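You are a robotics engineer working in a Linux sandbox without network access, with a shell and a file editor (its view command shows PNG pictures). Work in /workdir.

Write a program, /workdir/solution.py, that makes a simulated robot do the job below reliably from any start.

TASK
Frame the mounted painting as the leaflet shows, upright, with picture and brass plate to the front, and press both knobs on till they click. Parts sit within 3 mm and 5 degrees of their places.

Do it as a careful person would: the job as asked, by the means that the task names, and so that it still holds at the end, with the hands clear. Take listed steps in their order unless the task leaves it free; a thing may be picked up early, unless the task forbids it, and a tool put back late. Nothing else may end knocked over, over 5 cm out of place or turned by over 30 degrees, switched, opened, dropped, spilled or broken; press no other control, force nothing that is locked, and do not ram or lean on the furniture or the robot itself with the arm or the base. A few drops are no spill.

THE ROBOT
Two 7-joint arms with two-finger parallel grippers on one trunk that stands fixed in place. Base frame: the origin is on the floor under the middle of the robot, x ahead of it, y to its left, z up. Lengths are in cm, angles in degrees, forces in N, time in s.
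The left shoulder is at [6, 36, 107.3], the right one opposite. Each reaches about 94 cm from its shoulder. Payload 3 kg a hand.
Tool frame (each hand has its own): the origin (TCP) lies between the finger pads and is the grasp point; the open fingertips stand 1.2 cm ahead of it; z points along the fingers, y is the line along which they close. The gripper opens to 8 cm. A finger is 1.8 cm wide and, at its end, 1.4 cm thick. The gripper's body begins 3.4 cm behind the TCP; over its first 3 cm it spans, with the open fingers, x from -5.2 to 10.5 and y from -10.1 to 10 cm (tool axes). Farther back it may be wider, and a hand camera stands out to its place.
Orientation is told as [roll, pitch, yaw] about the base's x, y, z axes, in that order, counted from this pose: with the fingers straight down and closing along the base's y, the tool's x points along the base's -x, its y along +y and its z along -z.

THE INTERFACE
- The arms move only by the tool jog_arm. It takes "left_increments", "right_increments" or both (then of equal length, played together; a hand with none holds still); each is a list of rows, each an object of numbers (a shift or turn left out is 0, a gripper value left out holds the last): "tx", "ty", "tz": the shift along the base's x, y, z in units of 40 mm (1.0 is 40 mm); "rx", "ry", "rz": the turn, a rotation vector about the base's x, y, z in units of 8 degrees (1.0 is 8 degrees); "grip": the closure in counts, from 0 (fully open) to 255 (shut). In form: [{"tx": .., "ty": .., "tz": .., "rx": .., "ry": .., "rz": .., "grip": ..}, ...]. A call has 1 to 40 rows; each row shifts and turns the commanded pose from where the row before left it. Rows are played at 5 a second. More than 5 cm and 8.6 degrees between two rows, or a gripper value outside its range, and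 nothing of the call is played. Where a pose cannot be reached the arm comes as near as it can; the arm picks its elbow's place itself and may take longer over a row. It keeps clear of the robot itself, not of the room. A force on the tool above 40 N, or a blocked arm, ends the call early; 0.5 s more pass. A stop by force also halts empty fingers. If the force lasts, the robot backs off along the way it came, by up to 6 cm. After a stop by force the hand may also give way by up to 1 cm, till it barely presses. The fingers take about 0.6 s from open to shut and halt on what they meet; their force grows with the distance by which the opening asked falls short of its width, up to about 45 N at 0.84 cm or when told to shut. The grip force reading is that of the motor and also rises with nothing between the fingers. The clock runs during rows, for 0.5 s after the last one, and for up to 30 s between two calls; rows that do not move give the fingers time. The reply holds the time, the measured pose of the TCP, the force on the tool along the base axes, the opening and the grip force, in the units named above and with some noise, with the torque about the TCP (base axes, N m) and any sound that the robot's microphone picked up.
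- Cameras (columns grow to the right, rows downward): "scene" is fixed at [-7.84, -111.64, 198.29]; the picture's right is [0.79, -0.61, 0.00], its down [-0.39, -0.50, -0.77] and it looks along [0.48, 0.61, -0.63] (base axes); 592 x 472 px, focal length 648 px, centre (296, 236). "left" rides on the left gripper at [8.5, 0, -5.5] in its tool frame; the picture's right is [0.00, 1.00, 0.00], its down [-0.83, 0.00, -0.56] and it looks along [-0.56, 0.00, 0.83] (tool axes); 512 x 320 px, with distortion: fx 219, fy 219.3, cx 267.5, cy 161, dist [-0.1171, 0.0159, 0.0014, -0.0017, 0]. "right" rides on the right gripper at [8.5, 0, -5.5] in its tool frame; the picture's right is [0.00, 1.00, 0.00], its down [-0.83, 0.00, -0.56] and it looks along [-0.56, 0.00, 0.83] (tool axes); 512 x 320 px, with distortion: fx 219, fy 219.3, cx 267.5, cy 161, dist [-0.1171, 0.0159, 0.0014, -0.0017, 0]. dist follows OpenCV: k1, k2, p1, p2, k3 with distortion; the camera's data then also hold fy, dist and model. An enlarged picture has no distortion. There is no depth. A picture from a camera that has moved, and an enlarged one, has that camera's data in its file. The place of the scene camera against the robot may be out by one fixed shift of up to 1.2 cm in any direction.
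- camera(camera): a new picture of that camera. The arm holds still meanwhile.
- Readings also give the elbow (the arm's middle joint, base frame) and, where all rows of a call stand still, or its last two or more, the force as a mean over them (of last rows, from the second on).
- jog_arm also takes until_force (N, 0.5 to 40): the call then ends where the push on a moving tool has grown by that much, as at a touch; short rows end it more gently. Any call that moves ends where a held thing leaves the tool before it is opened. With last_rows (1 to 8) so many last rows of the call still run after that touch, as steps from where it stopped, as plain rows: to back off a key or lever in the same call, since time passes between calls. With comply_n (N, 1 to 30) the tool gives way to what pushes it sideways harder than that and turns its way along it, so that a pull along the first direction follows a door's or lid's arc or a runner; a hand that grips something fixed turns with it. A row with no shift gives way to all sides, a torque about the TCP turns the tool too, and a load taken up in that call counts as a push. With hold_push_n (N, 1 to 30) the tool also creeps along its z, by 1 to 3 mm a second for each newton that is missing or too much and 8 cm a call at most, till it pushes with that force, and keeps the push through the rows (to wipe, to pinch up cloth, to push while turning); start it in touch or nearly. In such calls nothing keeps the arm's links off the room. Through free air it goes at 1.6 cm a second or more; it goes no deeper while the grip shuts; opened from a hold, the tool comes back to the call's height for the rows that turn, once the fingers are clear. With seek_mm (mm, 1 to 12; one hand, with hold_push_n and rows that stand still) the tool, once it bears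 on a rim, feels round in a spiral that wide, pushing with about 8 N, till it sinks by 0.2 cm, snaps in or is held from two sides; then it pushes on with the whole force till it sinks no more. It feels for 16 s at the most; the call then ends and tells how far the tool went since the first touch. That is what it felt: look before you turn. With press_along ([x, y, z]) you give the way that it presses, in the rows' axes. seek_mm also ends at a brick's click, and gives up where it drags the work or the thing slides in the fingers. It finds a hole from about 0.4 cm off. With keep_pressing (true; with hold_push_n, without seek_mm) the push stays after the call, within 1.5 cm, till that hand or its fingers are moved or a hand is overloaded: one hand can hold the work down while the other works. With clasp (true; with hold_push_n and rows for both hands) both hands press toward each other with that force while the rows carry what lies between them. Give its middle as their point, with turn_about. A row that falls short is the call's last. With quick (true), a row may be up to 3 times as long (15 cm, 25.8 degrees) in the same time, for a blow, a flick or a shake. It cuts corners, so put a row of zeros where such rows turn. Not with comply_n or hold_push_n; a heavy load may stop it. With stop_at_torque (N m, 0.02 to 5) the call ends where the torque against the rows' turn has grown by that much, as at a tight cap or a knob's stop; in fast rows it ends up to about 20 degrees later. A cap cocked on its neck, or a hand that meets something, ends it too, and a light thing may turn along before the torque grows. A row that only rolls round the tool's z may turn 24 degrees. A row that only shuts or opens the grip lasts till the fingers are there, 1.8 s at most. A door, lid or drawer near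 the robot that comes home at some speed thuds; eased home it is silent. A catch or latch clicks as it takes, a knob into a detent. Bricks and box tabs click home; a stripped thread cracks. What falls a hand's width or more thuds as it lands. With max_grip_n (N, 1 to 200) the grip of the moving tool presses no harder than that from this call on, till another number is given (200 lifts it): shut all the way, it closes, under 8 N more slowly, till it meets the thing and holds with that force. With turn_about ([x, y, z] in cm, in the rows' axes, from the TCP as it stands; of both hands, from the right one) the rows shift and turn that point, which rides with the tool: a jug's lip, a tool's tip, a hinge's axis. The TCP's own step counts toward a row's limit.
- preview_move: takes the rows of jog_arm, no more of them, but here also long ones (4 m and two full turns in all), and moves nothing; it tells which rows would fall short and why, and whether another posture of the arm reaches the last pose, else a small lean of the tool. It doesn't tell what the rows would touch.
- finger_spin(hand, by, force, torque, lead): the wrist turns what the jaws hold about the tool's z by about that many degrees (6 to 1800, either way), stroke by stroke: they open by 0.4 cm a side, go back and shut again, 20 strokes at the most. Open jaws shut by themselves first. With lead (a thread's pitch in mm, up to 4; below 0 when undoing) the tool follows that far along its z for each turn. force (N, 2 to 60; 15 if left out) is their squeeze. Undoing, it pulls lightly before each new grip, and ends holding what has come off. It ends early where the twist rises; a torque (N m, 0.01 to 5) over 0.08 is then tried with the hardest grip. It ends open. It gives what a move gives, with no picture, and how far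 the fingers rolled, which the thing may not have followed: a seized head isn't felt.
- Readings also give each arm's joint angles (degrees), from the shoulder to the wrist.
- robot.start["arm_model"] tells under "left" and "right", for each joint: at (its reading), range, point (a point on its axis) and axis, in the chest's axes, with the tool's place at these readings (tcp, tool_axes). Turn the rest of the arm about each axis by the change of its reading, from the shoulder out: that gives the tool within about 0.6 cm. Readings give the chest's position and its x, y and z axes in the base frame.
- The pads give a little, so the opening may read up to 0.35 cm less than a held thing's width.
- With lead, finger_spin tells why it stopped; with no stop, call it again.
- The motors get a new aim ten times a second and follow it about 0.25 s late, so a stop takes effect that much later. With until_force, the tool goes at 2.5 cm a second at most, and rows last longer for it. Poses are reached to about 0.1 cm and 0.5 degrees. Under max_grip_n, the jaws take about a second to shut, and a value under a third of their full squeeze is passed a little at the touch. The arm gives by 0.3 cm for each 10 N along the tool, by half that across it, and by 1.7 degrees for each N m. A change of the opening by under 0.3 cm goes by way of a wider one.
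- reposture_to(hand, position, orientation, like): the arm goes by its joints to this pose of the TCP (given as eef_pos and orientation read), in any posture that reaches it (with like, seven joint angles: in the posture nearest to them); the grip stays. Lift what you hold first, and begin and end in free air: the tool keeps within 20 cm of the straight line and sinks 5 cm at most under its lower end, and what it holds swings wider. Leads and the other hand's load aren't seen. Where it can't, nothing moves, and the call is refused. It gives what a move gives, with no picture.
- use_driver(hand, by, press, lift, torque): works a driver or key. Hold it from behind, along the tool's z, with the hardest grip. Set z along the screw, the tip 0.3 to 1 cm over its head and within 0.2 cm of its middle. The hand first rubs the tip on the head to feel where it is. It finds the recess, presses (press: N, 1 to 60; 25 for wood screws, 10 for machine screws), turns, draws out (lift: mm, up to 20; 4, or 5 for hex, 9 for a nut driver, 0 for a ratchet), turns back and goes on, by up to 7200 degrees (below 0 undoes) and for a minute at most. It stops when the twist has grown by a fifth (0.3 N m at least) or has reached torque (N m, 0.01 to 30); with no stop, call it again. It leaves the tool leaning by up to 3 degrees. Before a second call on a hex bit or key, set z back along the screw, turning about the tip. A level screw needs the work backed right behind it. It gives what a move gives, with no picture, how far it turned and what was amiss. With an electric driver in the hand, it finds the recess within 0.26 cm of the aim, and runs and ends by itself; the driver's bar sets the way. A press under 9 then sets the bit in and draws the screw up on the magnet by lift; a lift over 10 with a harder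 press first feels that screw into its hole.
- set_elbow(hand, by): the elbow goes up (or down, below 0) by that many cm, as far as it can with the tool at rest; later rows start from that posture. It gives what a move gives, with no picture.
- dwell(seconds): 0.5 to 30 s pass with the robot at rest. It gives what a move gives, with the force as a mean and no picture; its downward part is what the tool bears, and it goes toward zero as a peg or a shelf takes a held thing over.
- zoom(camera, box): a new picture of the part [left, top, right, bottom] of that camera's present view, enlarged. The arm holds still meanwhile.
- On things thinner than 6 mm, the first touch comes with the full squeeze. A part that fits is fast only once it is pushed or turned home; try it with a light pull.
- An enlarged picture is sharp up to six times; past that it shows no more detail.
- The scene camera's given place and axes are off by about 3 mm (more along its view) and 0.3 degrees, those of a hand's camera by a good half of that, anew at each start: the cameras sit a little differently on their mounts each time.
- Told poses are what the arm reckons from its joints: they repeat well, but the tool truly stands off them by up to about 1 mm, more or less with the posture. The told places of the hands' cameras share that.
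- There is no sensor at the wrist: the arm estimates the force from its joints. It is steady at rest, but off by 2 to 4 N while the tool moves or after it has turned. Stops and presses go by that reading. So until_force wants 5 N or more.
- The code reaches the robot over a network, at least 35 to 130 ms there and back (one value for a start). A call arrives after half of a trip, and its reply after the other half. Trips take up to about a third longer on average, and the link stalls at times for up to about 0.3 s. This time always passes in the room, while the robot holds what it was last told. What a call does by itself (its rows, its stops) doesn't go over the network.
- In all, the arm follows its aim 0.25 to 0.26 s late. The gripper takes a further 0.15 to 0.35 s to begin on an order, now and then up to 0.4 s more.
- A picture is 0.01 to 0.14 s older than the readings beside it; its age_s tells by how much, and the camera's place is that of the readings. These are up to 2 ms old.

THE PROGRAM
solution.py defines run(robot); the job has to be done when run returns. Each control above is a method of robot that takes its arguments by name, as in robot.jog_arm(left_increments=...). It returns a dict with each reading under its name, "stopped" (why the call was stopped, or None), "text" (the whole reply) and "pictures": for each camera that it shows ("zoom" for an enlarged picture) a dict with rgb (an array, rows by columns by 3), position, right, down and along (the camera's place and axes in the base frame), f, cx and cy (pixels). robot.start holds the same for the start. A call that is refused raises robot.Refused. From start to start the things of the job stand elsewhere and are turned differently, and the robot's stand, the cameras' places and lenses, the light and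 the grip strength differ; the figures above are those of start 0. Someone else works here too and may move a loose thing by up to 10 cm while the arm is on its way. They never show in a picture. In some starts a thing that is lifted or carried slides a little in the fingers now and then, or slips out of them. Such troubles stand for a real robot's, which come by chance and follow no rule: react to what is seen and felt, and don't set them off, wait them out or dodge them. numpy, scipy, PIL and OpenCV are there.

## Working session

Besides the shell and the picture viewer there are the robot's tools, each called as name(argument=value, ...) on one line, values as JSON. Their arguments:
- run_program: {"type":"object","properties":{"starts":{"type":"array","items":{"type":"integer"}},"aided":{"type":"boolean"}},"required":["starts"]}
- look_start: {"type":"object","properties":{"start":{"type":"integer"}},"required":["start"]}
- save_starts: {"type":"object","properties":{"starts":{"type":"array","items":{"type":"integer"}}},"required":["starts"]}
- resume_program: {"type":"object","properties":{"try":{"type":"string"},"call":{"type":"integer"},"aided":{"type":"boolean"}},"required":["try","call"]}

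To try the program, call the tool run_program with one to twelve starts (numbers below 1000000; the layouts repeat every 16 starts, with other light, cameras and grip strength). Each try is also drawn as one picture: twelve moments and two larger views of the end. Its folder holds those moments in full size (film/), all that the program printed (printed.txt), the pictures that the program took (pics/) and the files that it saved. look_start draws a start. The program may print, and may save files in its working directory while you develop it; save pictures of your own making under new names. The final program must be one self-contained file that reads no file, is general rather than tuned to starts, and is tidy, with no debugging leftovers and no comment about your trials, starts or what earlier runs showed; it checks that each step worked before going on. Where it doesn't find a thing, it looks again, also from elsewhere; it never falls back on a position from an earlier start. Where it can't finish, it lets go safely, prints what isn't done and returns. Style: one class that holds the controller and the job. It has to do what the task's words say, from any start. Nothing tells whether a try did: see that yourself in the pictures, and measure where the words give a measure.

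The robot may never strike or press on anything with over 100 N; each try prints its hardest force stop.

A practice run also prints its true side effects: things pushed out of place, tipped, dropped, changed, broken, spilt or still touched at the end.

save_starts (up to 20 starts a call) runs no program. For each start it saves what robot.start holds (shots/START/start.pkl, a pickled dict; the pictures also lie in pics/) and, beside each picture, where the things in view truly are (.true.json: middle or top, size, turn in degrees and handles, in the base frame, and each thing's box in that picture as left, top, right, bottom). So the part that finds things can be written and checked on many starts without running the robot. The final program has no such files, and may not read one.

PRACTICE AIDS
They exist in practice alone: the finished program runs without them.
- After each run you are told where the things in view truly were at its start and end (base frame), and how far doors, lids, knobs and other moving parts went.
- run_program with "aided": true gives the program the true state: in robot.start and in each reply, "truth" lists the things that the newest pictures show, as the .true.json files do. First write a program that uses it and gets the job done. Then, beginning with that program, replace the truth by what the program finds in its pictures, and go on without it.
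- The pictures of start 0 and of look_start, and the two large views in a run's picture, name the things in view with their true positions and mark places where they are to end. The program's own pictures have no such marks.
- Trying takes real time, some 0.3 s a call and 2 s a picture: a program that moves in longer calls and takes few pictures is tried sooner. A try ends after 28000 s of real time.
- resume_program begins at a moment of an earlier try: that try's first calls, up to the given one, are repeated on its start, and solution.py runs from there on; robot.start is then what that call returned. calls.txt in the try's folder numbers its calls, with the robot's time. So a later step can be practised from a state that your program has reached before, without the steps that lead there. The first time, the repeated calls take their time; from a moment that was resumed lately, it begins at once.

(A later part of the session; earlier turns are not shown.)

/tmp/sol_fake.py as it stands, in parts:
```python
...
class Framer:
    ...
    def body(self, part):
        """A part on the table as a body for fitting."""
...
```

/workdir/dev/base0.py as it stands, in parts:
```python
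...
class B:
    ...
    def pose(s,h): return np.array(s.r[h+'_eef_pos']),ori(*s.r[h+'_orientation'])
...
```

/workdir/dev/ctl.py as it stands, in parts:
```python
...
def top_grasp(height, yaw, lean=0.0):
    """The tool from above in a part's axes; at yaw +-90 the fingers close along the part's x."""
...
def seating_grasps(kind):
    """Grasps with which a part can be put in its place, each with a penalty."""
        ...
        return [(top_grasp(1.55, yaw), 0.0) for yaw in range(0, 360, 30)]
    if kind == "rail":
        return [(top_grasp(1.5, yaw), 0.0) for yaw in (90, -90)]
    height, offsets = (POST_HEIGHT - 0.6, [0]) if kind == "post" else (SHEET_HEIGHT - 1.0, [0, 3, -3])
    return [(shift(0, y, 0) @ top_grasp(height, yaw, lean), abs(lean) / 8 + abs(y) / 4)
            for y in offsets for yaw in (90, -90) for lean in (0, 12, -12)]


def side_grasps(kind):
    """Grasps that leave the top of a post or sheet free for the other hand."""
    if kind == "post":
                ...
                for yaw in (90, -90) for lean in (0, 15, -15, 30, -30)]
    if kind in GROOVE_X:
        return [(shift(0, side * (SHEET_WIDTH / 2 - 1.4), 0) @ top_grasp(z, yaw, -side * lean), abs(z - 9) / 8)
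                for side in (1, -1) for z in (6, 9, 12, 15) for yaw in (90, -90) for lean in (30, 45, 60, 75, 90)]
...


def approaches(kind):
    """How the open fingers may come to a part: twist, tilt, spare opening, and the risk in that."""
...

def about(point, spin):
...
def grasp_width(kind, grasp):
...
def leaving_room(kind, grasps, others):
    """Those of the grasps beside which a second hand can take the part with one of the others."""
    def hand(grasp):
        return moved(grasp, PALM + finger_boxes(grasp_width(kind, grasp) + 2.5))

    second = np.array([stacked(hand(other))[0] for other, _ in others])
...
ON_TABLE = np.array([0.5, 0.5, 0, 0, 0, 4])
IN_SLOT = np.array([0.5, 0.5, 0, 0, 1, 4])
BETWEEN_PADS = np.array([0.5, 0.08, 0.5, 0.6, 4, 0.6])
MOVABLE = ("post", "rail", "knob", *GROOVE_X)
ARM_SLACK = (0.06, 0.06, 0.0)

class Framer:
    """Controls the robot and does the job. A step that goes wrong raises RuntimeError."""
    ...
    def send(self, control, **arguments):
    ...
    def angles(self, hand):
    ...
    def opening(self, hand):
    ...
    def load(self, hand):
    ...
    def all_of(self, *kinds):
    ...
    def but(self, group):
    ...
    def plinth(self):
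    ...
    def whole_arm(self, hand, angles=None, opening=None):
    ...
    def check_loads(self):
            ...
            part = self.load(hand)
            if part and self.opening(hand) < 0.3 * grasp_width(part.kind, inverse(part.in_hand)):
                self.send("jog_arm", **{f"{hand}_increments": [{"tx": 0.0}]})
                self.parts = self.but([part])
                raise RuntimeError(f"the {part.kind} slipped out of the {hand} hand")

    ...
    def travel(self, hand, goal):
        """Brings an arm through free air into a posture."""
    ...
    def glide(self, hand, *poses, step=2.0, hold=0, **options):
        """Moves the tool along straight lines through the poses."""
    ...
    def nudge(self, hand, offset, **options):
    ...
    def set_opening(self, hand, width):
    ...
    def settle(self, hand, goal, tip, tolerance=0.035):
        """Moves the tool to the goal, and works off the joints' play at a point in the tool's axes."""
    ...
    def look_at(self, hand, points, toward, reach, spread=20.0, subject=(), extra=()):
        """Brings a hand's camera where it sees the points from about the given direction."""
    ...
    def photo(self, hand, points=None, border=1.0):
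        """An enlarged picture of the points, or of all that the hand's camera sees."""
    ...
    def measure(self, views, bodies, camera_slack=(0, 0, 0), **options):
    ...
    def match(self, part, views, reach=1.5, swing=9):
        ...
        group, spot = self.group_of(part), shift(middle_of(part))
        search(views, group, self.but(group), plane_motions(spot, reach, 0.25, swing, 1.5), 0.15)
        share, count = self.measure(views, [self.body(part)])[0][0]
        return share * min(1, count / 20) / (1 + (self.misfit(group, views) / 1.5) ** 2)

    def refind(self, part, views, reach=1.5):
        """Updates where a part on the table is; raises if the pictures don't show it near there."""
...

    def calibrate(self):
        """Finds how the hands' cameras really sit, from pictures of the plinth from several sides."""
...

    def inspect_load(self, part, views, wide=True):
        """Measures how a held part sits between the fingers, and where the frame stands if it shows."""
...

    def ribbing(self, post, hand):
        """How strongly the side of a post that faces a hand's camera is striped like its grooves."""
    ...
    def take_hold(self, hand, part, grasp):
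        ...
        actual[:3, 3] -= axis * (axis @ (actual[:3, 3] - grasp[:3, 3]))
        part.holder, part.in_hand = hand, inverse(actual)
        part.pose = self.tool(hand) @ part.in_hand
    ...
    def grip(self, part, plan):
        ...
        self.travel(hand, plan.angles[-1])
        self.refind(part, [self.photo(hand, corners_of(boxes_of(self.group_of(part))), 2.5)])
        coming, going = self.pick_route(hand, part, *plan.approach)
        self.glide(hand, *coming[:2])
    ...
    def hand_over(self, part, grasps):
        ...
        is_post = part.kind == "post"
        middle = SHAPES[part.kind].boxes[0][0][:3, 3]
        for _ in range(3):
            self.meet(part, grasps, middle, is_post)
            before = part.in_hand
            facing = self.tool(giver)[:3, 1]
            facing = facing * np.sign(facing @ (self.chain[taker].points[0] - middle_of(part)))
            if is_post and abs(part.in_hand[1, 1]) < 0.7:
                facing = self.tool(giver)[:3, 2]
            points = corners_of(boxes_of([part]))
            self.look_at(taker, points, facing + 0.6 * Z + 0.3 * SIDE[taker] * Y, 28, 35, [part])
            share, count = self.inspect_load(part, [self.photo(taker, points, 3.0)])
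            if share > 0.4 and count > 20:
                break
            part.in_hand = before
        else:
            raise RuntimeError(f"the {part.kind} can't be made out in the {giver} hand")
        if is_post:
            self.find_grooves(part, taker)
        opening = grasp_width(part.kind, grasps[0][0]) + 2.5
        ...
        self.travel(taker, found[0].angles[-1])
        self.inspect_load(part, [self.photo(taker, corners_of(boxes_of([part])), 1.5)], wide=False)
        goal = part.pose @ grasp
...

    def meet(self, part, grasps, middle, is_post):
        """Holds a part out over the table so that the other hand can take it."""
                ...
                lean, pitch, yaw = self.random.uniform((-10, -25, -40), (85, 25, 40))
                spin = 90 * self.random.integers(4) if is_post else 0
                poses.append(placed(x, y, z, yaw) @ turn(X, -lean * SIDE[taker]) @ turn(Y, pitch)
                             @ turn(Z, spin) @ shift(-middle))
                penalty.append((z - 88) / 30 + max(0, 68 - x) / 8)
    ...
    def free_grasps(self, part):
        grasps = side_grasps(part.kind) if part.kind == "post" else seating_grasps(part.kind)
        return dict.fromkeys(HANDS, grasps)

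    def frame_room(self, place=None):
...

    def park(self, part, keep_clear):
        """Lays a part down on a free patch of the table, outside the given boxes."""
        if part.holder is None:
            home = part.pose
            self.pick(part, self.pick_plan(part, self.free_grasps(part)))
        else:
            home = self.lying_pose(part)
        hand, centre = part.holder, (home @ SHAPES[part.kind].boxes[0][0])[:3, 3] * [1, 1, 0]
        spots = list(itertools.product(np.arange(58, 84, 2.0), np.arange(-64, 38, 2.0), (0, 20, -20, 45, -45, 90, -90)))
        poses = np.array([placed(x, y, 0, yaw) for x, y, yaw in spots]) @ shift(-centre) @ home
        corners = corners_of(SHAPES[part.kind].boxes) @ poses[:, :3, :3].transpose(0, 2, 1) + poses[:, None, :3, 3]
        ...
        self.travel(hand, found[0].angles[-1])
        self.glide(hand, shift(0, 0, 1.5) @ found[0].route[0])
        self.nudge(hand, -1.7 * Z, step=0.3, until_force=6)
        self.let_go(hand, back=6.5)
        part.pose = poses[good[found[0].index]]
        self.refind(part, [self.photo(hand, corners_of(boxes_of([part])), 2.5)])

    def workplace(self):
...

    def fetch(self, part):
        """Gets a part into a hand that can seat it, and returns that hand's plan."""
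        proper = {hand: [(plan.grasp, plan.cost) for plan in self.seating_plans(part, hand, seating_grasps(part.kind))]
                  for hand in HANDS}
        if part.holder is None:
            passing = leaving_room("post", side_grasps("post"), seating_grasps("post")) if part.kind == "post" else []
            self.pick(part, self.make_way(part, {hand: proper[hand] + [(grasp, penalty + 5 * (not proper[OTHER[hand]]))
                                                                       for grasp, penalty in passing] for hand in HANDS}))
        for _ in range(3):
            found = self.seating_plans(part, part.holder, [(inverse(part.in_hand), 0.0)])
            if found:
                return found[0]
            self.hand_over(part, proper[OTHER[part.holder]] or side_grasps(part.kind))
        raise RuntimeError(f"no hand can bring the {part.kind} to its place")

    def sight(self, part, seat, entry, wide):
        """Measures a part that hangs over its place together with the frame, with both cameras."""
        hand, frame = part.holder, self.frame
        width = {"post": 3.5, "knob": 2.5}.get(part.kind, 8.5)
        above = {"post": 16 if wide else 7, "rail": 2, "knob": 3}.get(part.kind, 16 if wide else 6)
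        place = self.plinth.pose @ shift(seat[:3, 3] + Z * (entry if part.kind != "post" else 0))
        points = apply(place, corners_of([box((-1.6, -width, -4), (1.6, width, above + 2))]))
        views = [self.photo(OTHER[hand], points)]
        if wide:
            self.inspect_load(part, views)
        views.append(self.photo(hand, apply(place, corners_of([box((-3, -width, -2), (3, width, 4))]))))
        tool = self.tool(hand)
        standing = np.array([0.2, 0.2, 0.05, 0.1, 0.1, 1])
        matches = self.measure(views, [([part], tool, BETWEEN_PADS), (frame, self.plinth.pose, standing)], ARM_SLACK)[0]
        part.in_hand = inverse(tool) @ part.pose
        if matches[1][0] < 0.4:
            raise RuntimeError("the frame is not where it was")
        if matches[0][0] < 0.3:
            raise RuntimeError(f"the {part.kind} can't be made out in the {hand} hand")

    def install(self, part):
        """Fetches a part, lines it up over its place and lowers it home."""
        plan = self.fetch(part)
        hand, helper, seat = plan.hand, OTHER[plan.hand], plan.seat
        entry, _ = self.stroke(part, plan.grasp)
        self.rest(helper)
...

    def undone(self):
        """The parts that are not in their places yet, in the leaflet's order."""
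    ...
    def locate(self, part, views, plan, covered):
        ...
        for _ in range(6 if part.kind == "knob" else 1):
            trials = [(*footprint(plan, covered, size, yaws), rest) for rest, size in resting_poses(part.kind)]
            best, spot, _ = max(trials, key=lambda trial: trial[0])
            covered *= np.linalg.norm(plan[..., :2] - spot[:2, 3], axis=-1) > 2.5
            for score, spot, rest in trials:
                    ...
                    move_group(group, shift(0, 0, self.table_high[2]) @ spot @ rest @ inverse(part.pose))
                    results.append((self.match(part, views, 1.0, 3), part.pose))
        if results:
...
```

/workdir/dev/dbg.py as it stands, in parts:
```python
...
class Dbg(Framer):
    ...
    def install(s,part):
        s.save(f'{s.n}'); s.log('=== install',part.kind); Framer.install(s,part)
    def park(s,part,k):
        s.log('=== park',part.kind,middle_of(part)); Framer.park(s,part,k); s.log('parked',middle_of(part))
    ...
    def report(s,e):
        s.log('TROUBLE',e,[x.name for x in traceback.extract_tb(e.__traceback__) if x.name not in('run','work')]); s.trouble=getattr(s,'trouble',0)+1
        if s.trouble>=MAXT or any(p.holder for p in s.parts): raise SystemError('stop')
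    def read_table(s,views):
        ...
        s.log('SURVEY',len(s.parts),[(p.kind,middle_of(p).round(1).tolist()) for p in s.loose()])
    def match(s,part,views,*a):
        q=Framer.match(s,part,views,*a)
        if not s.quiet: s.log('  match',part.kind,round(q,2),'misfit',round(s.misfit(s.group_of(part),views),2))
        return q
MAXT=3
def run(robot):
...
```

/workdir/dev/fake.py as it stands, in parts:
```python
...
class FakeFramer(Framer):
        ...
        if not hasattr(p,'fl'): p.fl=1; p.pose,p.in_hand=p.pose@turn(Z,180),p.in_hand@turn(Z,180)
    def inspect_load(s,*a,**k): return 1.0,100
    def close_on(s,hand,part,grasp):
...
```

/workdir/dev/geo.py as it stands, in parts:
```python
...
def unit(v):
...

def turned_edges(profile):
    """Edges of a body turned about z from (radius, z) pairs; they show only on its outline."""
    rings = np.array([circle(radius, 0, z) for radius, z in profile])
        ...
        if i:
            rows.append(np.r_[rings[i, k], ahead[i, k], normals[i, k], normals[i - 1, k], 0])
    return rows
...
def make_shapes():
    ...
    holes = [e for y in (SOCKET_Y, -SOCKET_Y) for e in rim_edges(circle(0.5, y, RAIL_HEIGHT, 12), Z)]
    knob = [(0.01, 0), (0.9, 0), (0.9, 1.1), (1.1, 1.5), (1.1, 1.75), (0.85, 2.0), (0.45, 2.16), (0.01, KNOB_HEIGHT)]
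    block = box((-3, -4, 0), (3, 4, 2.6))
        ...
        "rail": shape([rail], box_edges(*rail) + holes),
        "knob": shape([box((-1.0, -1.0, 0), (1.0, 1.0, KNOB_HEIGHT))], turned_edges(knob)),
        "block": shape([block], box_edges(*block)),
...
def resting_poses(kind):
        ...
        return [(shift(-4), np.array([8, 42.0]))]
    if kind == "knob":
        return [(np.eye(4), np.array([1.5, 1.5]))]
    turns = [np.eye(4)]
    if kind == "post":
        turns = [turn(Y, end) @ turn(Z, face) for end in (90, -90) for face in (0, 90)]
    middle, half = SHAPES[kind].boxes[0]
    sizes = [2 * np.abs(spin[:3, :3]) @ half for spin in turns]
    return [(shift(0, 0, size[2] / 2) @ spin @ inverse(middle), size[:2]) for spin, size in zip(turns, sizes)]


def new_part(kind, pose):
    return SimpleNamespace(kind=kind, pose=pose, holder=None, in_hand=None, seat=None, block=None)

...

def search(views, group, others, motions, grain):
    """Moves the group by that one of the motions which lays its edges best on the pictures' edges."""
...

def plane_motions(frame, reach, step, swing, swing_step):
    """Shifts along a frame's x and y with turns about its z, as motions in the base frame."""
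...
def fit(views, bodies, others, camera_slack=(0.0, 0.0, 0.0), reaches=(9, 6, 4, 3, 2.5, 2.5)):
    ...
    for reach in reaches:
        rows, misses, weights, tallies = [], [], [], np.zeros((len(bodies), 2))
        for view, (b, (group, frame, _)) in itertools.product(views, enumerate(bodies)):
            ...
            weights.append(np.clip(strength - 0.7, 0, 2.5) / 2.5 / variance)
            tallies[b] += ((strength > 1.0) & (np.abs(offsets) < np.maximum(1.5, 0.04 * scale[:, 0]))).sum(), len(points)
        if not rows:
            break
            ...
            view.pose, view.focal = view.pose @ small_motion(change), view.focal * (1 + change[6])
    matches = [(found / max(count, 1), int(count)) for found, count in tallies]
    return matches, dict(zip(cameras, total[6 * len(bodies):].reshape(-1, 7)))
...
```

View /tmp/a.png

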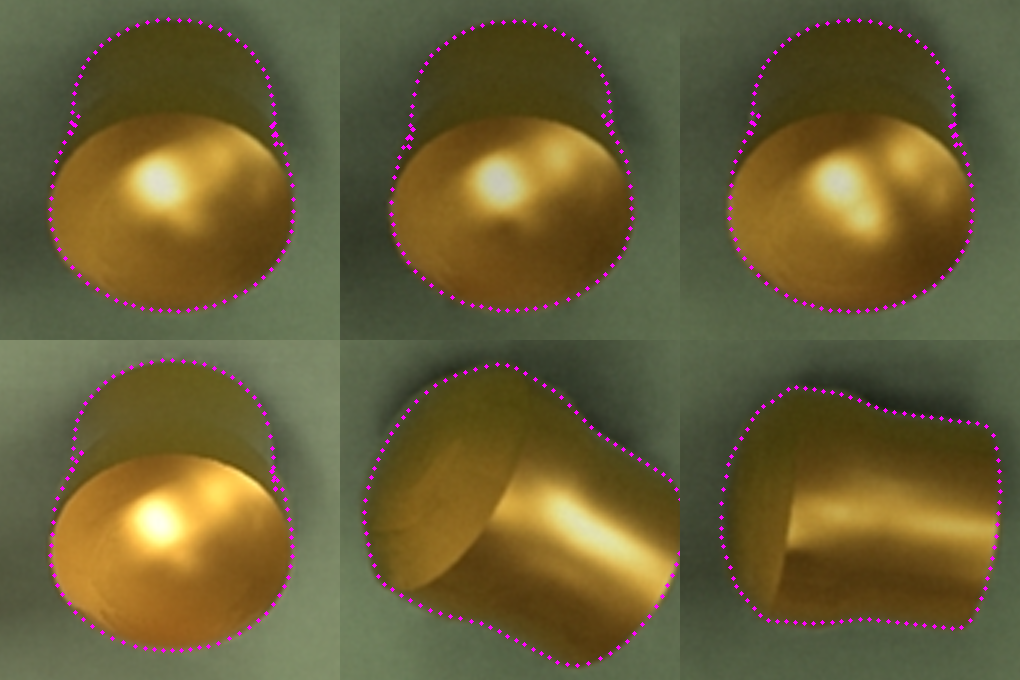

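```bash
cd /workdir/dev; python3 - <<'E'
def rep(s,a,b,n=1):
    assert s.count(a)>=1,a
    return s.replace(a,b)
g=open('geo.py').read()
g=rep(g,'''def turned_edges(profile):
    """Edges of a body turned about z from (radius, z) pairs; they show only on its outline."""''','''def turned_edges(profile, creases=()):
    """Edges of a body turned about z from (radius, z) pairs; but for the creases they show only on its outline."""''')
g=rep(g,"normals[i, k], normals[i - 1, k], 0])","normals[i, k], normals[i - 1, k], i in creases])")
g=rep(g,"knob = [(0.01, 0), (0.9, 0), (0.9, 1.1), (1.1, 1.5), (1.1, 1.75), (0.85, 2.0), (0.45, 2.16), (0.01, KNOB_HEIGHT)]",
 "knob = [(0.01, 0), (0.94, 0), (0.94, 0.95), (1.05, 1.35), (1.05, 1.78), (0.81, 2.04), (0.42, 2.22), (0.01, 2.28)]")
g=rep(g,"turned_edges(knob))","turned_edges(knob, (1, 4)))")
g=rep(g,'''    if kind == "knob":
        return [(np.eye(4), np.array([1.5, 1.5]))]
    turns = [np.eye(4)]
''','''    turns = [np.eye(4)]
    if kind in ("rail", "knob"):
        turns = [turn(Y, angle) for angle in ((0, 90) if kind == "rail" else (0, 90, 180))]
''')
g=rep(g,"    sizes = [2 * np.abs(spin[:3, :3]) @ half for spin in turns]\n    return [(shift(0, 0, size[2] / 2) @ spin @ inverse(middle), size[:2]) for spin, size in zip(turns, sizes)]",
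"    sizes = [2 * np.abs(spin[:3, :3]) @ half for spin in turns]\n    return [(shift(0, 0, size[2] / 2) @ spin @ inverse(middle), size[:2] - 0.5 * (kind == \"knob\"))\n            for spin, size in zip(turns, sizes)]")
g=rep(g,"holder=None, in_hand=None, seat=None","holder=None, in_hand=None, width=None, seat=None")
old=g[g.index("def search(views"):g.index("def plane_motions")]
g=g.replace(old,'''def edge_weights(number):
    """Weights for the points of numbered edges, so that the long edges don't outvote the short ones."""
    return np.maximum(1, np.bincount(number)[number] / 5) ** -0.6


def likely_motions(views, group, others, motions, grain, count=1):
    """Some of the motions, well apart, that lay the group's edges best on the pictures' edges."""
    scores = np.zeros(len(motions))
    for view in views:
        points, directions, number = edge_points(view, group, others, 10.0)
        if len(points) < 5:
            continue
        field = edge_field(view, max(1.0, grain * view.focal / np.median(np.linalg.norm(points - view.pose[:3, 3], axis=1))))
        spins = motions[:, :3, :3].transpose(0, 2, 1)
        pixels, normals = edge_normals(view, points @ spins + motions[:, None, :3, 3], directions @ spins)
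        doubled = np.stack([normals[..., 0] ** 2 - normals[..., 1] ** 2, 2 * normals[..., 0] * normals[..., 1]], -1)
        scores += ((sample(field, pixels) * doubled).sum(-1) * in_picture(view, pixels)) @ edge_weights(number)
    corners = corners_of(boxes_of(group)[:1]) @ motions[:, :3, :3].transpose(0, 2, 1) + motions[:, None, :3, 3]
    best = []
    for _ in range(count):
        best.append(scores.argmax())
        scores[np.linalg.norm(corners - corners[best[-1]], axis=-1).max(1) < 0.55] = -np.inf
    return list(motions[best])


''')
g=rep(g,"""            tallies[b] += ((strength > 1.0) & (np.abs(offsets) < np.maximum(1.5, 0.04 * scale[:, 0]))).sum(), len(points)
""","""            on_edge = (strength > 1.0) & (np.abs(offsets) < np.maximum(1.5, 0.04 * scale[:, 0]))
            tallies[b] += edge_weights(number) @ on_edge, edge_weights(number).sum(), len(points)
""")
g=rep(g,"np.zeros((len(bodies), 2))","np.zeros((len(bodies), 3))")
g=rep(g,"matches = [(found / max(count, 1), int(count)) for found, count in tallies]","matches = [(found / max(weight, 1), int(count)) for found, weight, count in tallies]")
open('geo.py','w').write(g)

c=open('ctl.py').read()
c=rep(c,'''            if part and self.opening(hand) < 0.3 * grasp_width(part.kind, inverse(part.in_hand)):
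                self.send("jog_arm", **{f"{hand}_increments": [{"tx": 0.0}]})
                self.parts = self.but([part])
''','''            if part and self.opening(hand) < 0.4 * part.width:
                self.parts = self.but([part])
                self.set_opening(hand, 2)
''')
c=rep(c,"part.holder, part.in_hand = hand, inverse(actual)","part.holder, part.in_hand, part.width = hand, inverse(squared(actual)), self.opening(hand)")
c=rep(c,'''        search(views, group, self.but(group), plane_motions(spot, reach, 0.25, swing, 1.5), 0.15)
''','''        motions = plane_motions(spot, reach, 0.25, swing, 1.5 if swing < 30 else 10)
        move_group(group, likely_motions(views, group, self.but(group), motions, 0.15)[0])
''')
old=c[c.index("    def refind(self"):c.index("    def calibrate")]
c=c.replace(old,'''    def match_knob(self, knob, views, reach):
        """Like match, for a knob that may stand, lie on its side or stand on its head."""
        spot, trials = shift(*middle_of(knob)[:2], self.table_high[2]), []
        for rest, _ in resting_poses("knob"):
            for yaw in range(0, 360, 90) if abs(rest[2, 2]) < 0.5 else [0]:
                knob.pose = spot @ turn(Z, yaw) @ rest
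                quality = self.match(knob, views, reach, 40 * (abs(rest[2, 2]) < 0.5))
                trials.append((quality + 0.05 * (rest[2, 2] > 0.5), knob.pose))
        quality, knob.pose = max(trials, key=lambda trial: trial[0])
        return quality

    def refind(self, part, views, reach=1.5):
        """Updates where a part on the table is; raises if the pictures don't show it near there."""
        before = part.pose
        if (self.match_knob if part.kind == "knob" else self.match)(part, views, reach) < 0.4:
            move_group(self.group_of(part), before @ inverse(part.pose))
            raise RuntimeError(f"the {part.kind} is not where it was")

''')
old=c[c.index("    def inspect_load(self"):c.index("    def ribbing")]
c=c.replace(old,'''    def best_fit(self, part, views, motions, frame, slack, count=8):
        """Fits a part from where it is and from the likeliest of the motions, and keeps the best fit."""
        start, trials = part.pose, []
        for motion in [np.eye(4)] + likely_motions(views, [part], self.but([part]), motions, 0.15, count):
            part.pose = motion @ start
            share, points = self.measure(views, [([part], frame, slack)])[0][0]
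            trials.append((share * min(1, points / 15) + (0 if trials else 0.08), part.pose))
        quality, part.pose = max(trials, key=lambda trial: trial[0])
        return quality

    def inspect_load(self, part, views):
        """Measures how a held part sits between the fingers, in which it may have slid and turned."""
        tool = self.tool(part.holder)
        motions = plane_motions(tool @ turn(X, 90), 2.1, 0.3, 24, 1.0)
        quality = self.best_fit(part, views, motions, tool, BETWEEN_PADS)
        if quality > 0.45:
            part.in_hand = squared(inverse(tool) @ part.pose)
        part.pose = tool @ part.in_hand
        return quality > 0.45

''')
old=c[c.index("        middle = SHAPES[part.kind].boxes[0][0][:3, 3]\n        for _ in range(3):"):c.index("        if is_post:\n            self.find_grooves")]
c=c.replace(old,'''        for _ in range(3):
            self.meet(part, grasps)
            facing = self.tool(giver)[:3, 1]
            facing = facing * np.sign(facing @ (self.chain[taker].points[0] - middle_of(part)))
            if is_post and abs(part.in_hand[1, 1]) < 0.7:
                facing = self.tool(giver)[:3, 2]
            points = corners_of(boxes_of([part]))
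            self.look_at(taker, points, facing + 0.6 * Z + 0.3 * SIDE[taker] * Y, 28, 35, [part])
            if self.inspect_load(part, [self.photo(taker, points, 3.0)]):
                break
        else:
            raise RuntimeError(f"the {part.kind} can't be made out in the {giver} hand")
''')
c=rep(c,"self.meet(part, grasps, middle, is_post)","self.meet(part, grasps)")
c=rep(c,"def meet(self, part, grasps, middle, is_post):","def meet(self, part, grasps):")
c=rep(c,'''                spin = 90 * self.random.integers(4) if is_post else 0
''','')
c=rep(c,"@ turn(Z, spin) @ shift(-middle))","@ turn(Z, 90 * self.random.integers(4)) @ inverse(SHAPES[part.kind].boxes[0][0]))")
c=rep(c,"corners_of(boxes_of([part])), 1.5)], wide=False)","corners_of(boxes_of([part])), 2.0)])")
c=rep(c,'''    if kind in GROOVE_X:
        return [(shift(0, side * (SHEET''','''    if kind == "rail":
        return [(shift(0, y, RAIL_HEIGHT / 2) @ turn(Y, face) @ top_grasp(0.8, yaw), 0.0)
                for y in (7.8, -7.8) for face in (90, -90) for yaw in (90, -90)]
    if kind in GROOVE_X:
        return [(shift(0, side * (SHEET''')
c=rep(c,'''"""Grasps that leave the top of a post or sheet free for the other hand."""''','''"""Grasps that leave the top of a part free for the other hand."""''')
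c=rep(c,'''def approaches(kind):''','''def tumbling_grasps(knob):
    """Leaning grasps on a knob that lies or stands on its head; leaning the other way turns its head up."""
    head = knob.pose[:3, 2]
    yaws = range(0, 360, 30) if head[2] < -0.7 else [np.degrees(np.arctan2(head[1], head[0]))]
    return [(inverse(knob.pose) @ placed(*middle_of(knob), yaw) @ shift(ahead, 0, above) @ turn(Y, lean)
             @ turn(Z, roll) @ DOWN, 0.0)
            for yaw in yaws for ahead, above, lean, roll in ((0.5, 0.68, 24, 180), (0.55, 0.85, 48, 0))]


def approaches(kind):''')
c=rep(c,'''        grasps = side_grasps(part.kind) if part.kind == "post" else seating_grasps(part.kind)
        return dict.fromkeys(HANDS, grasps)
''','''        if part.pose[2, 2] > 0.9:
            return dict.fromkeys(HANDS, seating_grasps(part.kind))
        return dict.fromkeys(HANDS, tumbling_grasps(part) if part.kind == "knob" else side_grasps(part.kind))
''')
old=c[c.index("    def park(self"):c.index("        spots = list(itertools.product(np.arange(58")]
c=c.replace(old,'''    def park(self, part, keep_clear):
        """Moves a part to a free patch of the table outside the given boxes; a fallen knob is turned up."""
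        plan = self.pick_plan(part, self.free_grasps(part))
        self.pick(part, plan)
        hand, home, centre = part.holder, part.pose, middle_of(part) * [1, 1, 0]
        if part.kind == "knob" and home[2, 2] < 0.7:
            home = about(middle_of(part), turn(unit(np.cross(-self.tool(hand)[:3, 2], Z)), TUMBLE)) @ home
        lowest = corners_of(moved(home, SHAPES[part.kind].boxes))[:, 2].min()
        home = shift(0, 0, self.table_high[2] - lowest) @ home
''')
c=rep(c,'''        self.glide(hand, shift(0, 0, 1.5) @ found[0].route[0])
        self.nudge(hand, -1.7 * Z, step=0.3, until_force=6)
        self.let_go(hand, back=6.5)
        part.pose = poses[good[found[0].index]]
        self.refind(part, [self.photo(hand, corners_of(boxes_of([part])), 2.5)])
''','''        self.glide(hand, shift(0, 0, 2.5) @ found[0].route[0])
        self.nudge(hand, -2.6 * Z, step=0.3, until_force=6)
        self.let_go(hand, back=6.5)
        part.pose = poses[good[found[0].index]]
        self.refind(part, [self.photo(hand, corners_of(boxes_of([part])), 3.5)], 2.5)
''')
c=rep(c,"ARM_SLACK = ","TUMBLE = 72\nARM_SLACK = ")
c=rep(c,'''        self.refind(part, [self.photo(hand, corners_of(boxes_of(self.group_of(part))), 2.5)])
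        coming''','''        expected = part.pose
        self.refind(part, [self.photo(hand, corners_of(boxes_of(self.group_of(part))), 2.5)])
        if part.kind == "knob":
            part.pose = part.pose @ turn(Z, yaw_of(inverse(part.pose) @ expected))
        if distance(part.pose, expected)[1] > 25:
            raise RuntimeError(f"the {part.kind} doesn't lie as it seemed to")
        coming''')
old=c[c.index("    def fetch(self"):c.index("    def undone")]
c=c.replace(old,'''    def fetch(self, part):
        """Gets a part into a hand that can seat it, and returns that hand's plan."""
        kind = part.kind
        proper = {hand: [(plan.grasp, plan.cost) for plan in self.seating_plans(part, hand, seating_grasps(kind))]
                  for hand in HANDS}
        for _ in range(4):
            if kind == "knob" and part.holder is None and part.pose[2, 2] < 0.7:
                self.park(part, self.frame_room())
        if part.holder is None:
            passing = leaving_room(kind, side_grasps(kind), seating_grasps(kind)) if part.pose[2, 2] < 0.7 else []
            self.pick(part, self.make_way(part, {hand: proper[hand] + [(grasp, penalty + 5 * (not proper[OTHER[hand]]))
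                                                                       for grasp, penalty in passing] for hand in HANDS}))
        for _ in range(4):
            held = [(inverse(part.in_hand), 0.0)]
            found = self.seating_plans(part, part.holder, held)
            if found:
                return found[0]
            self.hand_over(part, leaving_room(kind, proper[OTHER[part.holder]], held) or side_grasps(kind))
        raise RuntimeError(f"no hand can bring the {kind} to its place")

    def sight(self, part, seat, wide=False):
        """Measures a part that hangs over its place together with the frame, with both cameras."""
        hand, entry = part.holder, self.stroke(part, inverse(part.in_hand))[0]
        width = {"post": 3.5, "knob": 2.5}.get(part.kind, 8.5)
        above = 3 if part.kind in ("rail", "knob") else 16 if wide else 7
        place = self.plinth.pose @ shift(seat[:3, 3] + Z * (entry if part.kind != "post" else 0))
        views = [self.photo(OTHER[hand], apply(place, corners_of([box((-1.6, -width, -4), (1.6, width, above + 2))]))),
                 self.photo(hand, apply(place, corners_of([box((-3, -width, -2), (3, width, 4))])))]
        if not self.inspect_load(part, views):
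            raise RuntimeError(f"the {part.kind} can't be made out in the {hand} hand")
        tool, before = self.tool(hand), self.plinth.pose
        matches = self.measure(views, [([part], tool, BETWEEN_PADS), (self.frame, before, STANDING)], ARM_SLACK)[0]
        part.in_hand = squared(inverse(tool) @ part.pose)
        if matches[1][0] < 0.4:
            move_group(self.frame, before @ inverse(self.plinth.pose))
            raise RuntimeError("the frame is not where it was")

    def present(self, part):
        """Holds a part over its place in view of the other hand's camera; returns that place."""
        for _ in range(3):
            plan = self.fetch(part)
            hand, helper, width = plan.hand, OTHER[plan.hand], 2 if part.kind in ("post", "knob") else 7
            self.rest(helper)
            self.travel(hand, plan.angles[-1])
            place = self.plinth.pose @ shift(plan.seat[:3, 3] + Z * self.stroke(part, plan.grasp)[0])
            swept = [(middle, half + 1) for angles in plan.angles for middle, half in self.whole_arm(hand, angles, 2)]
            self.look_at(helper, apply(place, corners_of([box((-1, -width, -2), (1, width, 7))])),
                         place[:3, :3] @ (-1, 0.2 * SIDE[helper], 0.6), 26, 16, [part] + self.frame, swept)
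            self.sight(part, plan.seat, wide=True)
            if distance(inverse(part.in_hand), plan.grasp)[1] < 6:
                return plan.seat
        raise RuntimeError(f"the {part.kind} keeps turning in the fingers")

    def height_over(self, part, seat):
        return (inverse(self.plinth.pose @ seat) @ part.pose)[2, 3]

    def start_in(self, part, seat):
        """Lines a presented part up and lowers it a little way into its place."""
        hand, entry = part.holder, self.stroke(part, inverse(part.in_hand))[0]
        foot = np.array([0, 0, -TENON if part.kind == "post" else 0.0])

        def over(height, y=0.0):
            return self.plinth.pose @ shift(0, y, entry + height) @ seat @ inverse(part.in_hand)

        for sideways in (0, 0, 0.06, -0.06, 0, 0.12, -0.12, 0):
            if self.height_over(part, seat) > entry + 1.5:
                self.glide(hand, over(self.height_over(part, seat) - entry), step=1.0)
            if self.glide(hand, over(0.7), step=0.5, hold=1, until_force=8)["stopped"]:
                self.nudge(hand, 2 * Z)
                self.sight(part, seat, wide=True)
                continue
            self.sight(part, seat)
            if abs(self.height_over(part, seat) - entry - 0.7) > 0.4:
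                self.nudge(hand, Z)
                continue
            self.settle(hand, over(0.25, sideways), apply(part.in_hand, foot))
            stopped = self.nudge(hand, (entry - 0.65 - self.height_over(part, seat)) * Z, step=0.1, until_force=6)["stopped"]
            if self.height_over(part, seat) < entry - (0.45 if stopped else 0.3):
                return
            self.nudge(hand, 0.8 * Z)
        raise RuntimeError(f"the {part.kind} won't go in")

    def install(self, part):
        """Fetches a part, lines it up over its place, lowers it home and checks that it sits there."""
        seat = self.present(part)
        self.start_in(part, seat)
        hand, release = part.holder, self.stroke(part, inverse(part.in_hand))[1]
        if part.kind in GROOVE_X:
            self.nudge(hand, (release - self.height_over(part, seat)) * Z, step=0.5, until_force=8)
        else:
            self.nudge(hand, -(self.height_over(part, seat) + 1.1) * Z, step=0.15, until_force=PUSH[part.kind])
        self.let_go(hand, 1.2)
        part.seat, part.pose = seat, self.plinth.pose @ seat
        self.check_seat(part, OTHER[hand])

    def check_seat(self, part, hand):
        """How far a part stands over its seat, as a hand's camera sees it from where it is."""
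        views = [self.photo(hand, corners_of(boxes_of(self.frame)))]
        self.measure(views, [([other for other in self.frame if other is not part], self.plinth.pose, STANDING)])
        part.pose = self.plinth.pose @ part.seat
        lifts = np.array([shift(0, 0, z) for z in np.arange(0, 4, 0.1)])
        quality = self.best_fit(part, views, lifts, part.pose, SEATED, 3)
        height, part.pose = self.height_over(part, part.seat), self.plinth.pose @ part.seat
        return quality, height

''')
c=rep(c,"TUMBLE = 72\n","STANDING = np.array([0.2, 0.2, 0.05, 0.1, 0.1, 1])\nSEATED = np.array([0.03, 0.03, 0.5, 0.1, 0.1, 0.1])\nPUSH = {\"post\": 22, \"rail\": 14, \"knob\": 32}\nTUMBLE = 72\n")
c=rep(c,'''    def hand(grasp):
        return moved(grasp, PALM + finger_boxes(grasp_width(kind, grasp) + 2.5))
''','''    def hand(grasp):
        return moved(grasp, PALM + finger_boxes(grasp_width(kind, grasp) + 2.5))
''')
c=rep(c,'''            trials = [(*footprint(plan, covered, size, yaws), rest) for rest, size in resting_poses(part.kind)]
''','''            trials = [(*footprint(plan, covered, size, yaws), rest) for rest, size in resting_poses(part.kind)]
            trials = trials[:1] if part.kind == "knob" else trials
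''')
c=rep(c,"results.append((self.match(part, views, 1.0, 3), part.pose))","""quality = self.match_knob(part, views, 1.0) if part.kind == "knob" else self.match(part, views, 1.0, 3)
                    results.append((quality, part.pose))""")
open('ctl.py','w').write(c)
d=open('dbg.py').read()
d=rep(d,"    def match(s,part,views,*a):\n        q=Framer.match(s,part,views,*a)\n        if not s.quiet: s.log('  match',part.kind,round(q,2),'misfit',round(s.misfit(s.group_of(part),views),2))\n        return q\n",
'''    def hush(s,f,*a,**k):
        q,s.quiet=s.quiet,True
        try: return f(s,*a,**k)
        finally: s.quiet=q
    def draw(s,views,part,tag):
        s.nm+=1; name=f'm{s.n:04d}_{s.nm:03d}_{part.kind}_{tag}'; ims=[]
        for w in views:
            im=w.rgb[:,:,::-1].copy()
            for u in project(w,edge_points(w,[part],s.but([part]),12.)[0]): cv2.circle(im,(int(u[0]*8),int(u[1]*8)),6,(255,0,255),-1,cv2.LINE_AA,3)
            ims.append(im)
        cv2.imwrite(name+'.jpg',np.hstack(ims),[1,92]); return name
    def dump(s,views,part,*rest):
        return pickle.dumps(([SimpleNamespace(**{k:v for k,v in vars(w).items() if k not in('lab','tint')}) for w in views],part,s.but([part]),rest))
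    def refind(s,part,views,*a):
        pre=s.dump(views,part,*a); old=part.pose
        try: s.hush(Framer.refind,part,views,*a)
        finally:
            name=s.draw(views,part,'refind'); open(name+'.pkl','wb').write(pre); new=part.pose
            q=s.hush(Framer.match,part,views,0,0); move_group(s.group_of(part),new@inverse(part.pose))
            s.log('  ',name,round(q,2),np.r_[difference(old,new)],'up',round(new[2,2],1))
    def best_fit(s,part,views,motions,frame,slack,*a):
        pre=s.dump(views,part,frame,slack); old=part.pose
        q=s.hush(Framer.best_fit,part,views,motions,frame,slack,*a)
        name=s.draw(views,part,'best'); open(name+'.pkl','wb').write(pre)
        d=difference(inverse(frame)@old,inverse(frame)@part.pose)
        s.log('  ',name,round(q,2),np.r_[d],'NOTE slid' if part.holder and distance(old,part.pose)[0]>0.7 else '')
        return q
    def check_seat(s,part,hand):
        r=Framer.check_seat(s,part,hand); s.log('seat',part.kind,np.array(r)); return r
''')
d=rep(d,"if s.trouble>=MAXT or any(p.holder for p in s.parts): raise SystemError('stop')","s.save(f'{s.n}')\n        if s.trouble>=MAXT or any(p.holder for p in s.parts): raise SystemError('stop')")
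open('dbg.py','w').write(d)
f=open('fake.py').read()
f=rep(f,"def inspect_load(s,*a,**k): return 1.0,100","def inspect_load(s,*a,**k): return True\n    def best_fit(s,*a,**k): return 1.0")
open('fake.py','w').write(f)
E
export OMP_NUM_THREADS=1 OPENBLAS_NUM_THREADS=1
cat > k.py <<'E'
from mf import *
f=state('014',8,124)
for n in (147,153,168,169,178,196):
    views,bodies,others,cs,o=meas('014',8,n)
    p=bodies[0][0][0]; f.parts=others+[q for b in bodies for q in b[0]]
    tool=bodies[0][1]; f.tool=lambda h: tool
    p.in_hand=inverse(tool)@p.pose; a=p.in_hand; t=time.time()
    q=f.best_fit(p,views,plane_motions(tool @ turn(X, 90), 2.1, 0.3, 24, 1.0),tool,BETWEEN_PADS)
    print(n,q,np.r_[difference(a,inverse(tool)@p.pose)],inverse(inverse(tool)@p.pose)[:3,3],time.time()-t)
f=state('014',8,124)
for run,k,n in (('014',5,61),('014',5,98),('014',5,109),('013',8,117),('014',5,112),('014',5,147)):
    views,bodies,others,cs,o=meas(run,k,n); p=bodies[0][0][0]; f.parts=others+[p]; t=time.time()
    f.table_tint=pickle.load(open(sorted(glob.glob(f'../runs/{run}_start{k}/survey_*.pkl'),key=len)[-1],'rb'))[2] or f.table_tint
    om=f.match; qs=[]
    f.match=lambda *a: (qs.append(om(*a)),qs[-1])[1]
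    print(n,f.match_knob(p,views,1.5),p.pose[:3,2],np.array(qs),time.time()-t); del f.match
E
python3 k.py; python3 fake.py 0 5 8
```

```text
147 1.08 [ 0.08 -0.25  0.11 -0.33 -0.3  -0.94] [-0.51  0.11  8.54] 0.26141834259033203
153 1.0650410225704172 [-0.03  0.16 -0.03  0.04  0.18  0.76] [ 0.5  -0.06  8.51] 0.2538940906524658
168 1.0000000000000002 [ 0.22  0.21  1.69 -0.49  1.39 -0.16] [ 0.06  0.16 17.61] 0.3763158321380615
169 0.9889325976103707 [ 0.26 -0.13  1.41  0.35  1.4  -0.2 ] [-0.02  0.15 17.41] 0.5845739841461182
178 0.99422679545666 [ 0.31 -0.03  1.49  0.15  1.69 -0.36] [-0.02  0.16 17.4 ] 0.5592362880706787
196 0.9941339651997508 [ 0.31  0.    1.18  0.03  2.21 -0.34] [-0.02  0.14 17.19] 0.5994224548339844
61 0.9723901139392088 [0. 0. 1.] [0.92 0.32 0.48 0.57 0.33 0.33] 0.19951081275939941
98 0.9490749966313172 [0. 0. 1.] [0.9  0.38 0.57 0.46 0.41 0.39] 0.18900775909423828
109 0.9517441517231094 [0. 0. 1.] [0.9  0.35 0.43 0.48 0.4  0.43] 0.18503093719482422
117 0.9136363636363637 [ 0. -0.  1.] [0.86 0.48 0.41 0.44 0.42 0.47] 0.19346213340759277
112 0.6481481481481481 [ 0.87 -0.49  0.  ] [0.47 0.65 0.16 0.32 0.52 0.22] 0.1957225799560547
147 0.525 [-0.  0.  1.] [0.47 0.26 0.37 0.32 0.16 0.44] 0.19877362251281738
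0 OK 348 calls 75 pics 23 s park rail [ 62. -64.]; park post [66. 26.]; park knob [ 58. -30.]; park knob [ 58. -36.]; slide mount [-4. -0.] 0; board l (0, 30) y0 c3.7; painting r (0, 6) y0 c1.4
5 OK 334 calls 74 pics 21 s park rail [ 60. -46.]; park post [58. 20.]; park knob [ 68. -40.]; park knob [ 58. -26.]; board l (0, 24) y0 c3.1; painting r (0, 12) y0 c2.1; pane r (0, 6) y0 c1.5
8 OK 346 calls 75 pics 21 s park rail [ 76. -60.]; park post [ 68. -62.]; park knob [ 60. -26.]; park knob [ 58. -54.]; slide pane [ 0. -2.] -50; board l (0, 12) y3 c2.6
```

```bash
cd /workdir/dev; export OMP_NUM_THREADS=1 OPENBLAS_NUM_THREADS=1
cat > k.py <<'E'
from mf import *
f=state('014',8,124); ims=[]
for run,k,n,yaw in (('014',5,112,-36),('014',5,147,-38)):
    views,bodies,others,cs,o=meas(run,k,n); p=bodies[0][0][0]; f.parts=others+[p]; v=views[0]
    f.table_tint=pickle.load(open(f'../runs/{run}_start{k}/survey_93.pkl','rb'))[2]
    for tilt in (90,86,82):
        p.pose=placed(62.7,-17.9,76,yaw)@turn(Y,tilt)@shift(0,0,-1.1)
        q=f.match(p,views,0.5,9); m=f.measure(views,[f.body(p)])[0]
        print(n,tilt,q,m,f.misfit([p],views),middle_of(p),p.pose[:3,2])
        pts,d,num=edge_points(v,[p],[],5.); px,nr=edge_normals(v,pts,d)
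        im=cv2.resize(v.rgb[...,::-1],None,fx=3,fy=3,interpolation=cv2.INTER_CUBIC)
        for u in px: cv2.circle(im,tuple(np.int32(u*3+1.5)),2,(255,0,255),-1)
        cc=np.int32(project(v,middle_of(p))*3); ims.append(im[cc[1]-170:cc[1]+170,cc[0]-180:cc[0]+180])
cv2.imwrite('/tmp/a.png',tile(ims,3))
E
python3 k.py
```

```text
112 90 0.6666666666666666 [(np.float64(0.6296296296296297), 54)] 0.0 [ 62.46 -17.92  76.  ] [ 0.87 -0.49  0.  ]
112 86 0.82 [(np.float64(0.82), 50)] 0.0 [ 62.45 -17.92  76.  ] [ 0.84 -0.53  0.07]
112 82 0.92 [(np.float64(0.92), 50)] 0.0 [ 62.46 -17.91  76.  ] [ 0.82 -0.56  0.14]
147 90 0.7777777777777778 [(np.float64(0.8), 45)] 0.0 [ 62.69 -18.01  76.  ] [ 0.82 -0.57  0.  ]
147 86 0.9347826086956522 [(np.float64(0.9347826086956522), 46)] 0.0 [ 62.72 -18.02  76.  ] [ 0.79 -0.6   0.07]
147 82 0.7169811320754716 [(np.float64(0.7169811320754716), 53)] 0.0 [ 62.74 -18.03  76.  ] [ 0.76 -0.64  0.14]
```

View /tmp/a.png

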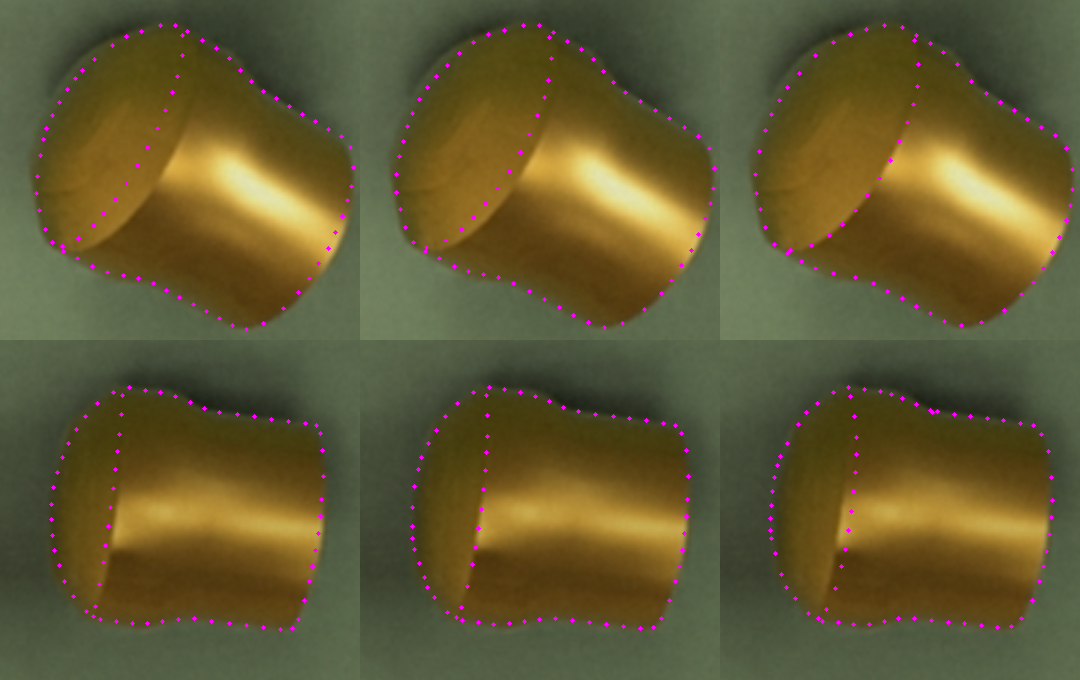

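```bash
cd /workdir/dev; export OMP_NUM_THREADS=1 OPENBLAS_NUM_THREADS=1
cat > ed.py <<'E'
def rep(s,a,b):
    assert s.count(a)>=1,a
    return s.replace(a,b)
def span(s,a,b,new):
    i=s.index(a); j=s.index(b,i); return s[:i]+new+s[j:]
def rd(n): return open('/workdir/dev/'+n).read()
def wr(n,s): open('/workdir/dev/'+n,'w').write(s)
E
python3 - <<'E'
from ed import *
c=rd('ctl.py')
c=span(c,"    def match_knob","    def refind",'''    def match_knob(self, knob, views, reach):
        """Like match, for a knob that may stand, lie on its side or stand on its head."""
        spot, trials = shift(*middle_of(knob)[:2], self.table_high[2]), []
        for rest, _ in resting_poses("knob"):
            knob.pose, lying = spot @ rest, abs(rest[2, 2]) < 0.5
            middle = shift(middle_of(knob))
            motions = plane_motions(middle, reach, 0.2, 170 * lying, 20)
            quality = self.best_fit(knob, views, motions, middle, ON_ITS_SIDE if lying else ON_TABLE, 1 + 5 * lying, 0)
            trials.append((quality / (1 + self.misfit([knob], views) ** 2) + 0.08 * (rest[2, 2] > 0.5), knob.pose))
        quality, knob.pose = max(trials, key=lambda trial: trial[0])
        return quality

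''')
c=rep(c,"frame, slack, count=8):","frame, slack, count=8, trust=0.08):")
c=rep(c,"(0 if trials else 0.08)","(0 if trials else trust)")
c=rep(c,'''            share, points = self.measure(views, [([part], frame, slack)])[0][0]''','''            share, points = self.measure(views, [([part], motion @ frame, slack)])[0][0]''')
c=rep(c,"IN_SLOT =","ON_ITS_SIDE = np.array([0.5, 0.5, 0.03, 4, 4, 15])\nIN_SLOT =")
c=rep(c,"1.5 if swing < 30 else 10)","1.5)")
c=rep(c,"def refind(self, part, views, reach=1.5):","def refind(self, part, views, reach=1.5):")
wr('ctl.py',c)
g=rd('geo.py')
g=rep(g,'else (0, 90, 180))]','else (0, 85, 180))]')
g=rep(g,'''    return [(shift(0, 0, size[2] / 2) @ spin @ inverse(middle), size[:2] - 0.5 * (kind == "knob"))
            for spin, size in zip(turns, sizes)]''','''    if kind == "knob":
        sizes = [np.array([1.5, 1.5, height]) for height in (KNOB_HEIGHT, 2.0, KNOB_HEIGHT)]
    return [(shift(0, 0, size[2] / 2) @ spin @ inverse(middle), size[:2]) for spin, size in zip(turns, sizes)]''')
wr('geo.py',g)
E
cat > k.py <<'E'
from mf import *
f=state('014',8,124)
for run,k,n in (('014',5,61),('014',5,98),('014',5,109),('013',8,117),('014',5,112),('014',5,147)):
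    views,bodies,others,cs,o=meas(run,k,n); p=bodies[0][0][0]; f.parts=others+[p]; t=time.time()
    f.table_tint=pickle.load(open(sorted(glob.glob(f'../runs/{run}_start{k}/survey_*.pkl'),key=len)[-1],'rb'))[2] or f.table_tint
    om=f.best_fit; qs=[]
    f.best_fit=lambda *a: (qs.append(om(*a)),qs[-1])[1]
    print(n,f.match_knob(p,views,1.5),p.pose[:3,2],np.array(qs),time.time()-t); del f.best_fit
for n in (93,143):
    views,parts,f.table_tint=pickle.load(open(f'../runs/014_start5/survey_{n}.pkl','rb')); f.parts=parts
    for v in views: develop(v)
    f.parts=[p for p in parts if p.kind!='knob']; qs=[]; om=f.best_fit
    f.best_fit=lambda *a: (qs.append(om(*a)),qs[-1])[1]; t=time.time()
    f.read_table(views); print(time.time()-t,[(middle_of(p),p.pose[:3,2]) for p in f.all_of('knob')],np.array(qs).reshape(-1,3)); del f.best_fit
E
python3 k.py
```

```text
61 0.9991483942339254 [0. 0. 1.] [0.93 0.62 0.45] 0.19116663932800293
98 0.9779214128373073 [0. 0. 1.] [0.9  0.6  0.45] 0.1595163345336914
109 0.9780001519576104 [0. 0. 1.] [0.9  0.47 0.43] 0.1635115146636963
117 0.9436363636363636 [ 0. -0.  1.] [0.86 0.51 0.37] 0.16378021240234375
112 0.96 [ 0.81 -0.56  0.14] [0.47 0.96 0.41] 0.1532137393951416
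147 0.48000000000000004 [0. 0. 1.] [0.4  0.47 0.44] 0.15812349319458008
6.75162148475647 [(array([ 67.08, -13.03,  76.1 ]), array([-0., -0.,  1.])), (array([ 62.35, -17.93,  76.02]), array([ 0.83, -0.54,  0.15]))] [[0.98 0.83 0.92]
 [0.89 0.94 0.77]
 [0.57 0.32 0.38]
 [0.84 0.94 0.73]
 [0.88 0.96 0.77]
 [0.57 0.32 0.38]
 [0.84 0.94 0.73]]
7.313650846481323 [(array([ 68.  , -42.18,  76.1 ]), array([-0.,  0.,  1.])), (array([ 62.73, -18.  ,  76.04]), array([ 0.78, -0.61,  0.13]))] [[0.96 0.82 0.91]
 [0.88 0.95 0.77]
 [0.57 0.43 0.39]
 [0.58 0.84 0.79]
 [0.64 0.71 0.79]
 [0.   0.13 0.07]
 [0.88 0.96 0.78]
 [0.57 0.43 0.37]
 [0.55 0.88 0.77]
 [0.67 0.75 0.79]
 [0.   0.13 0.07]]
```

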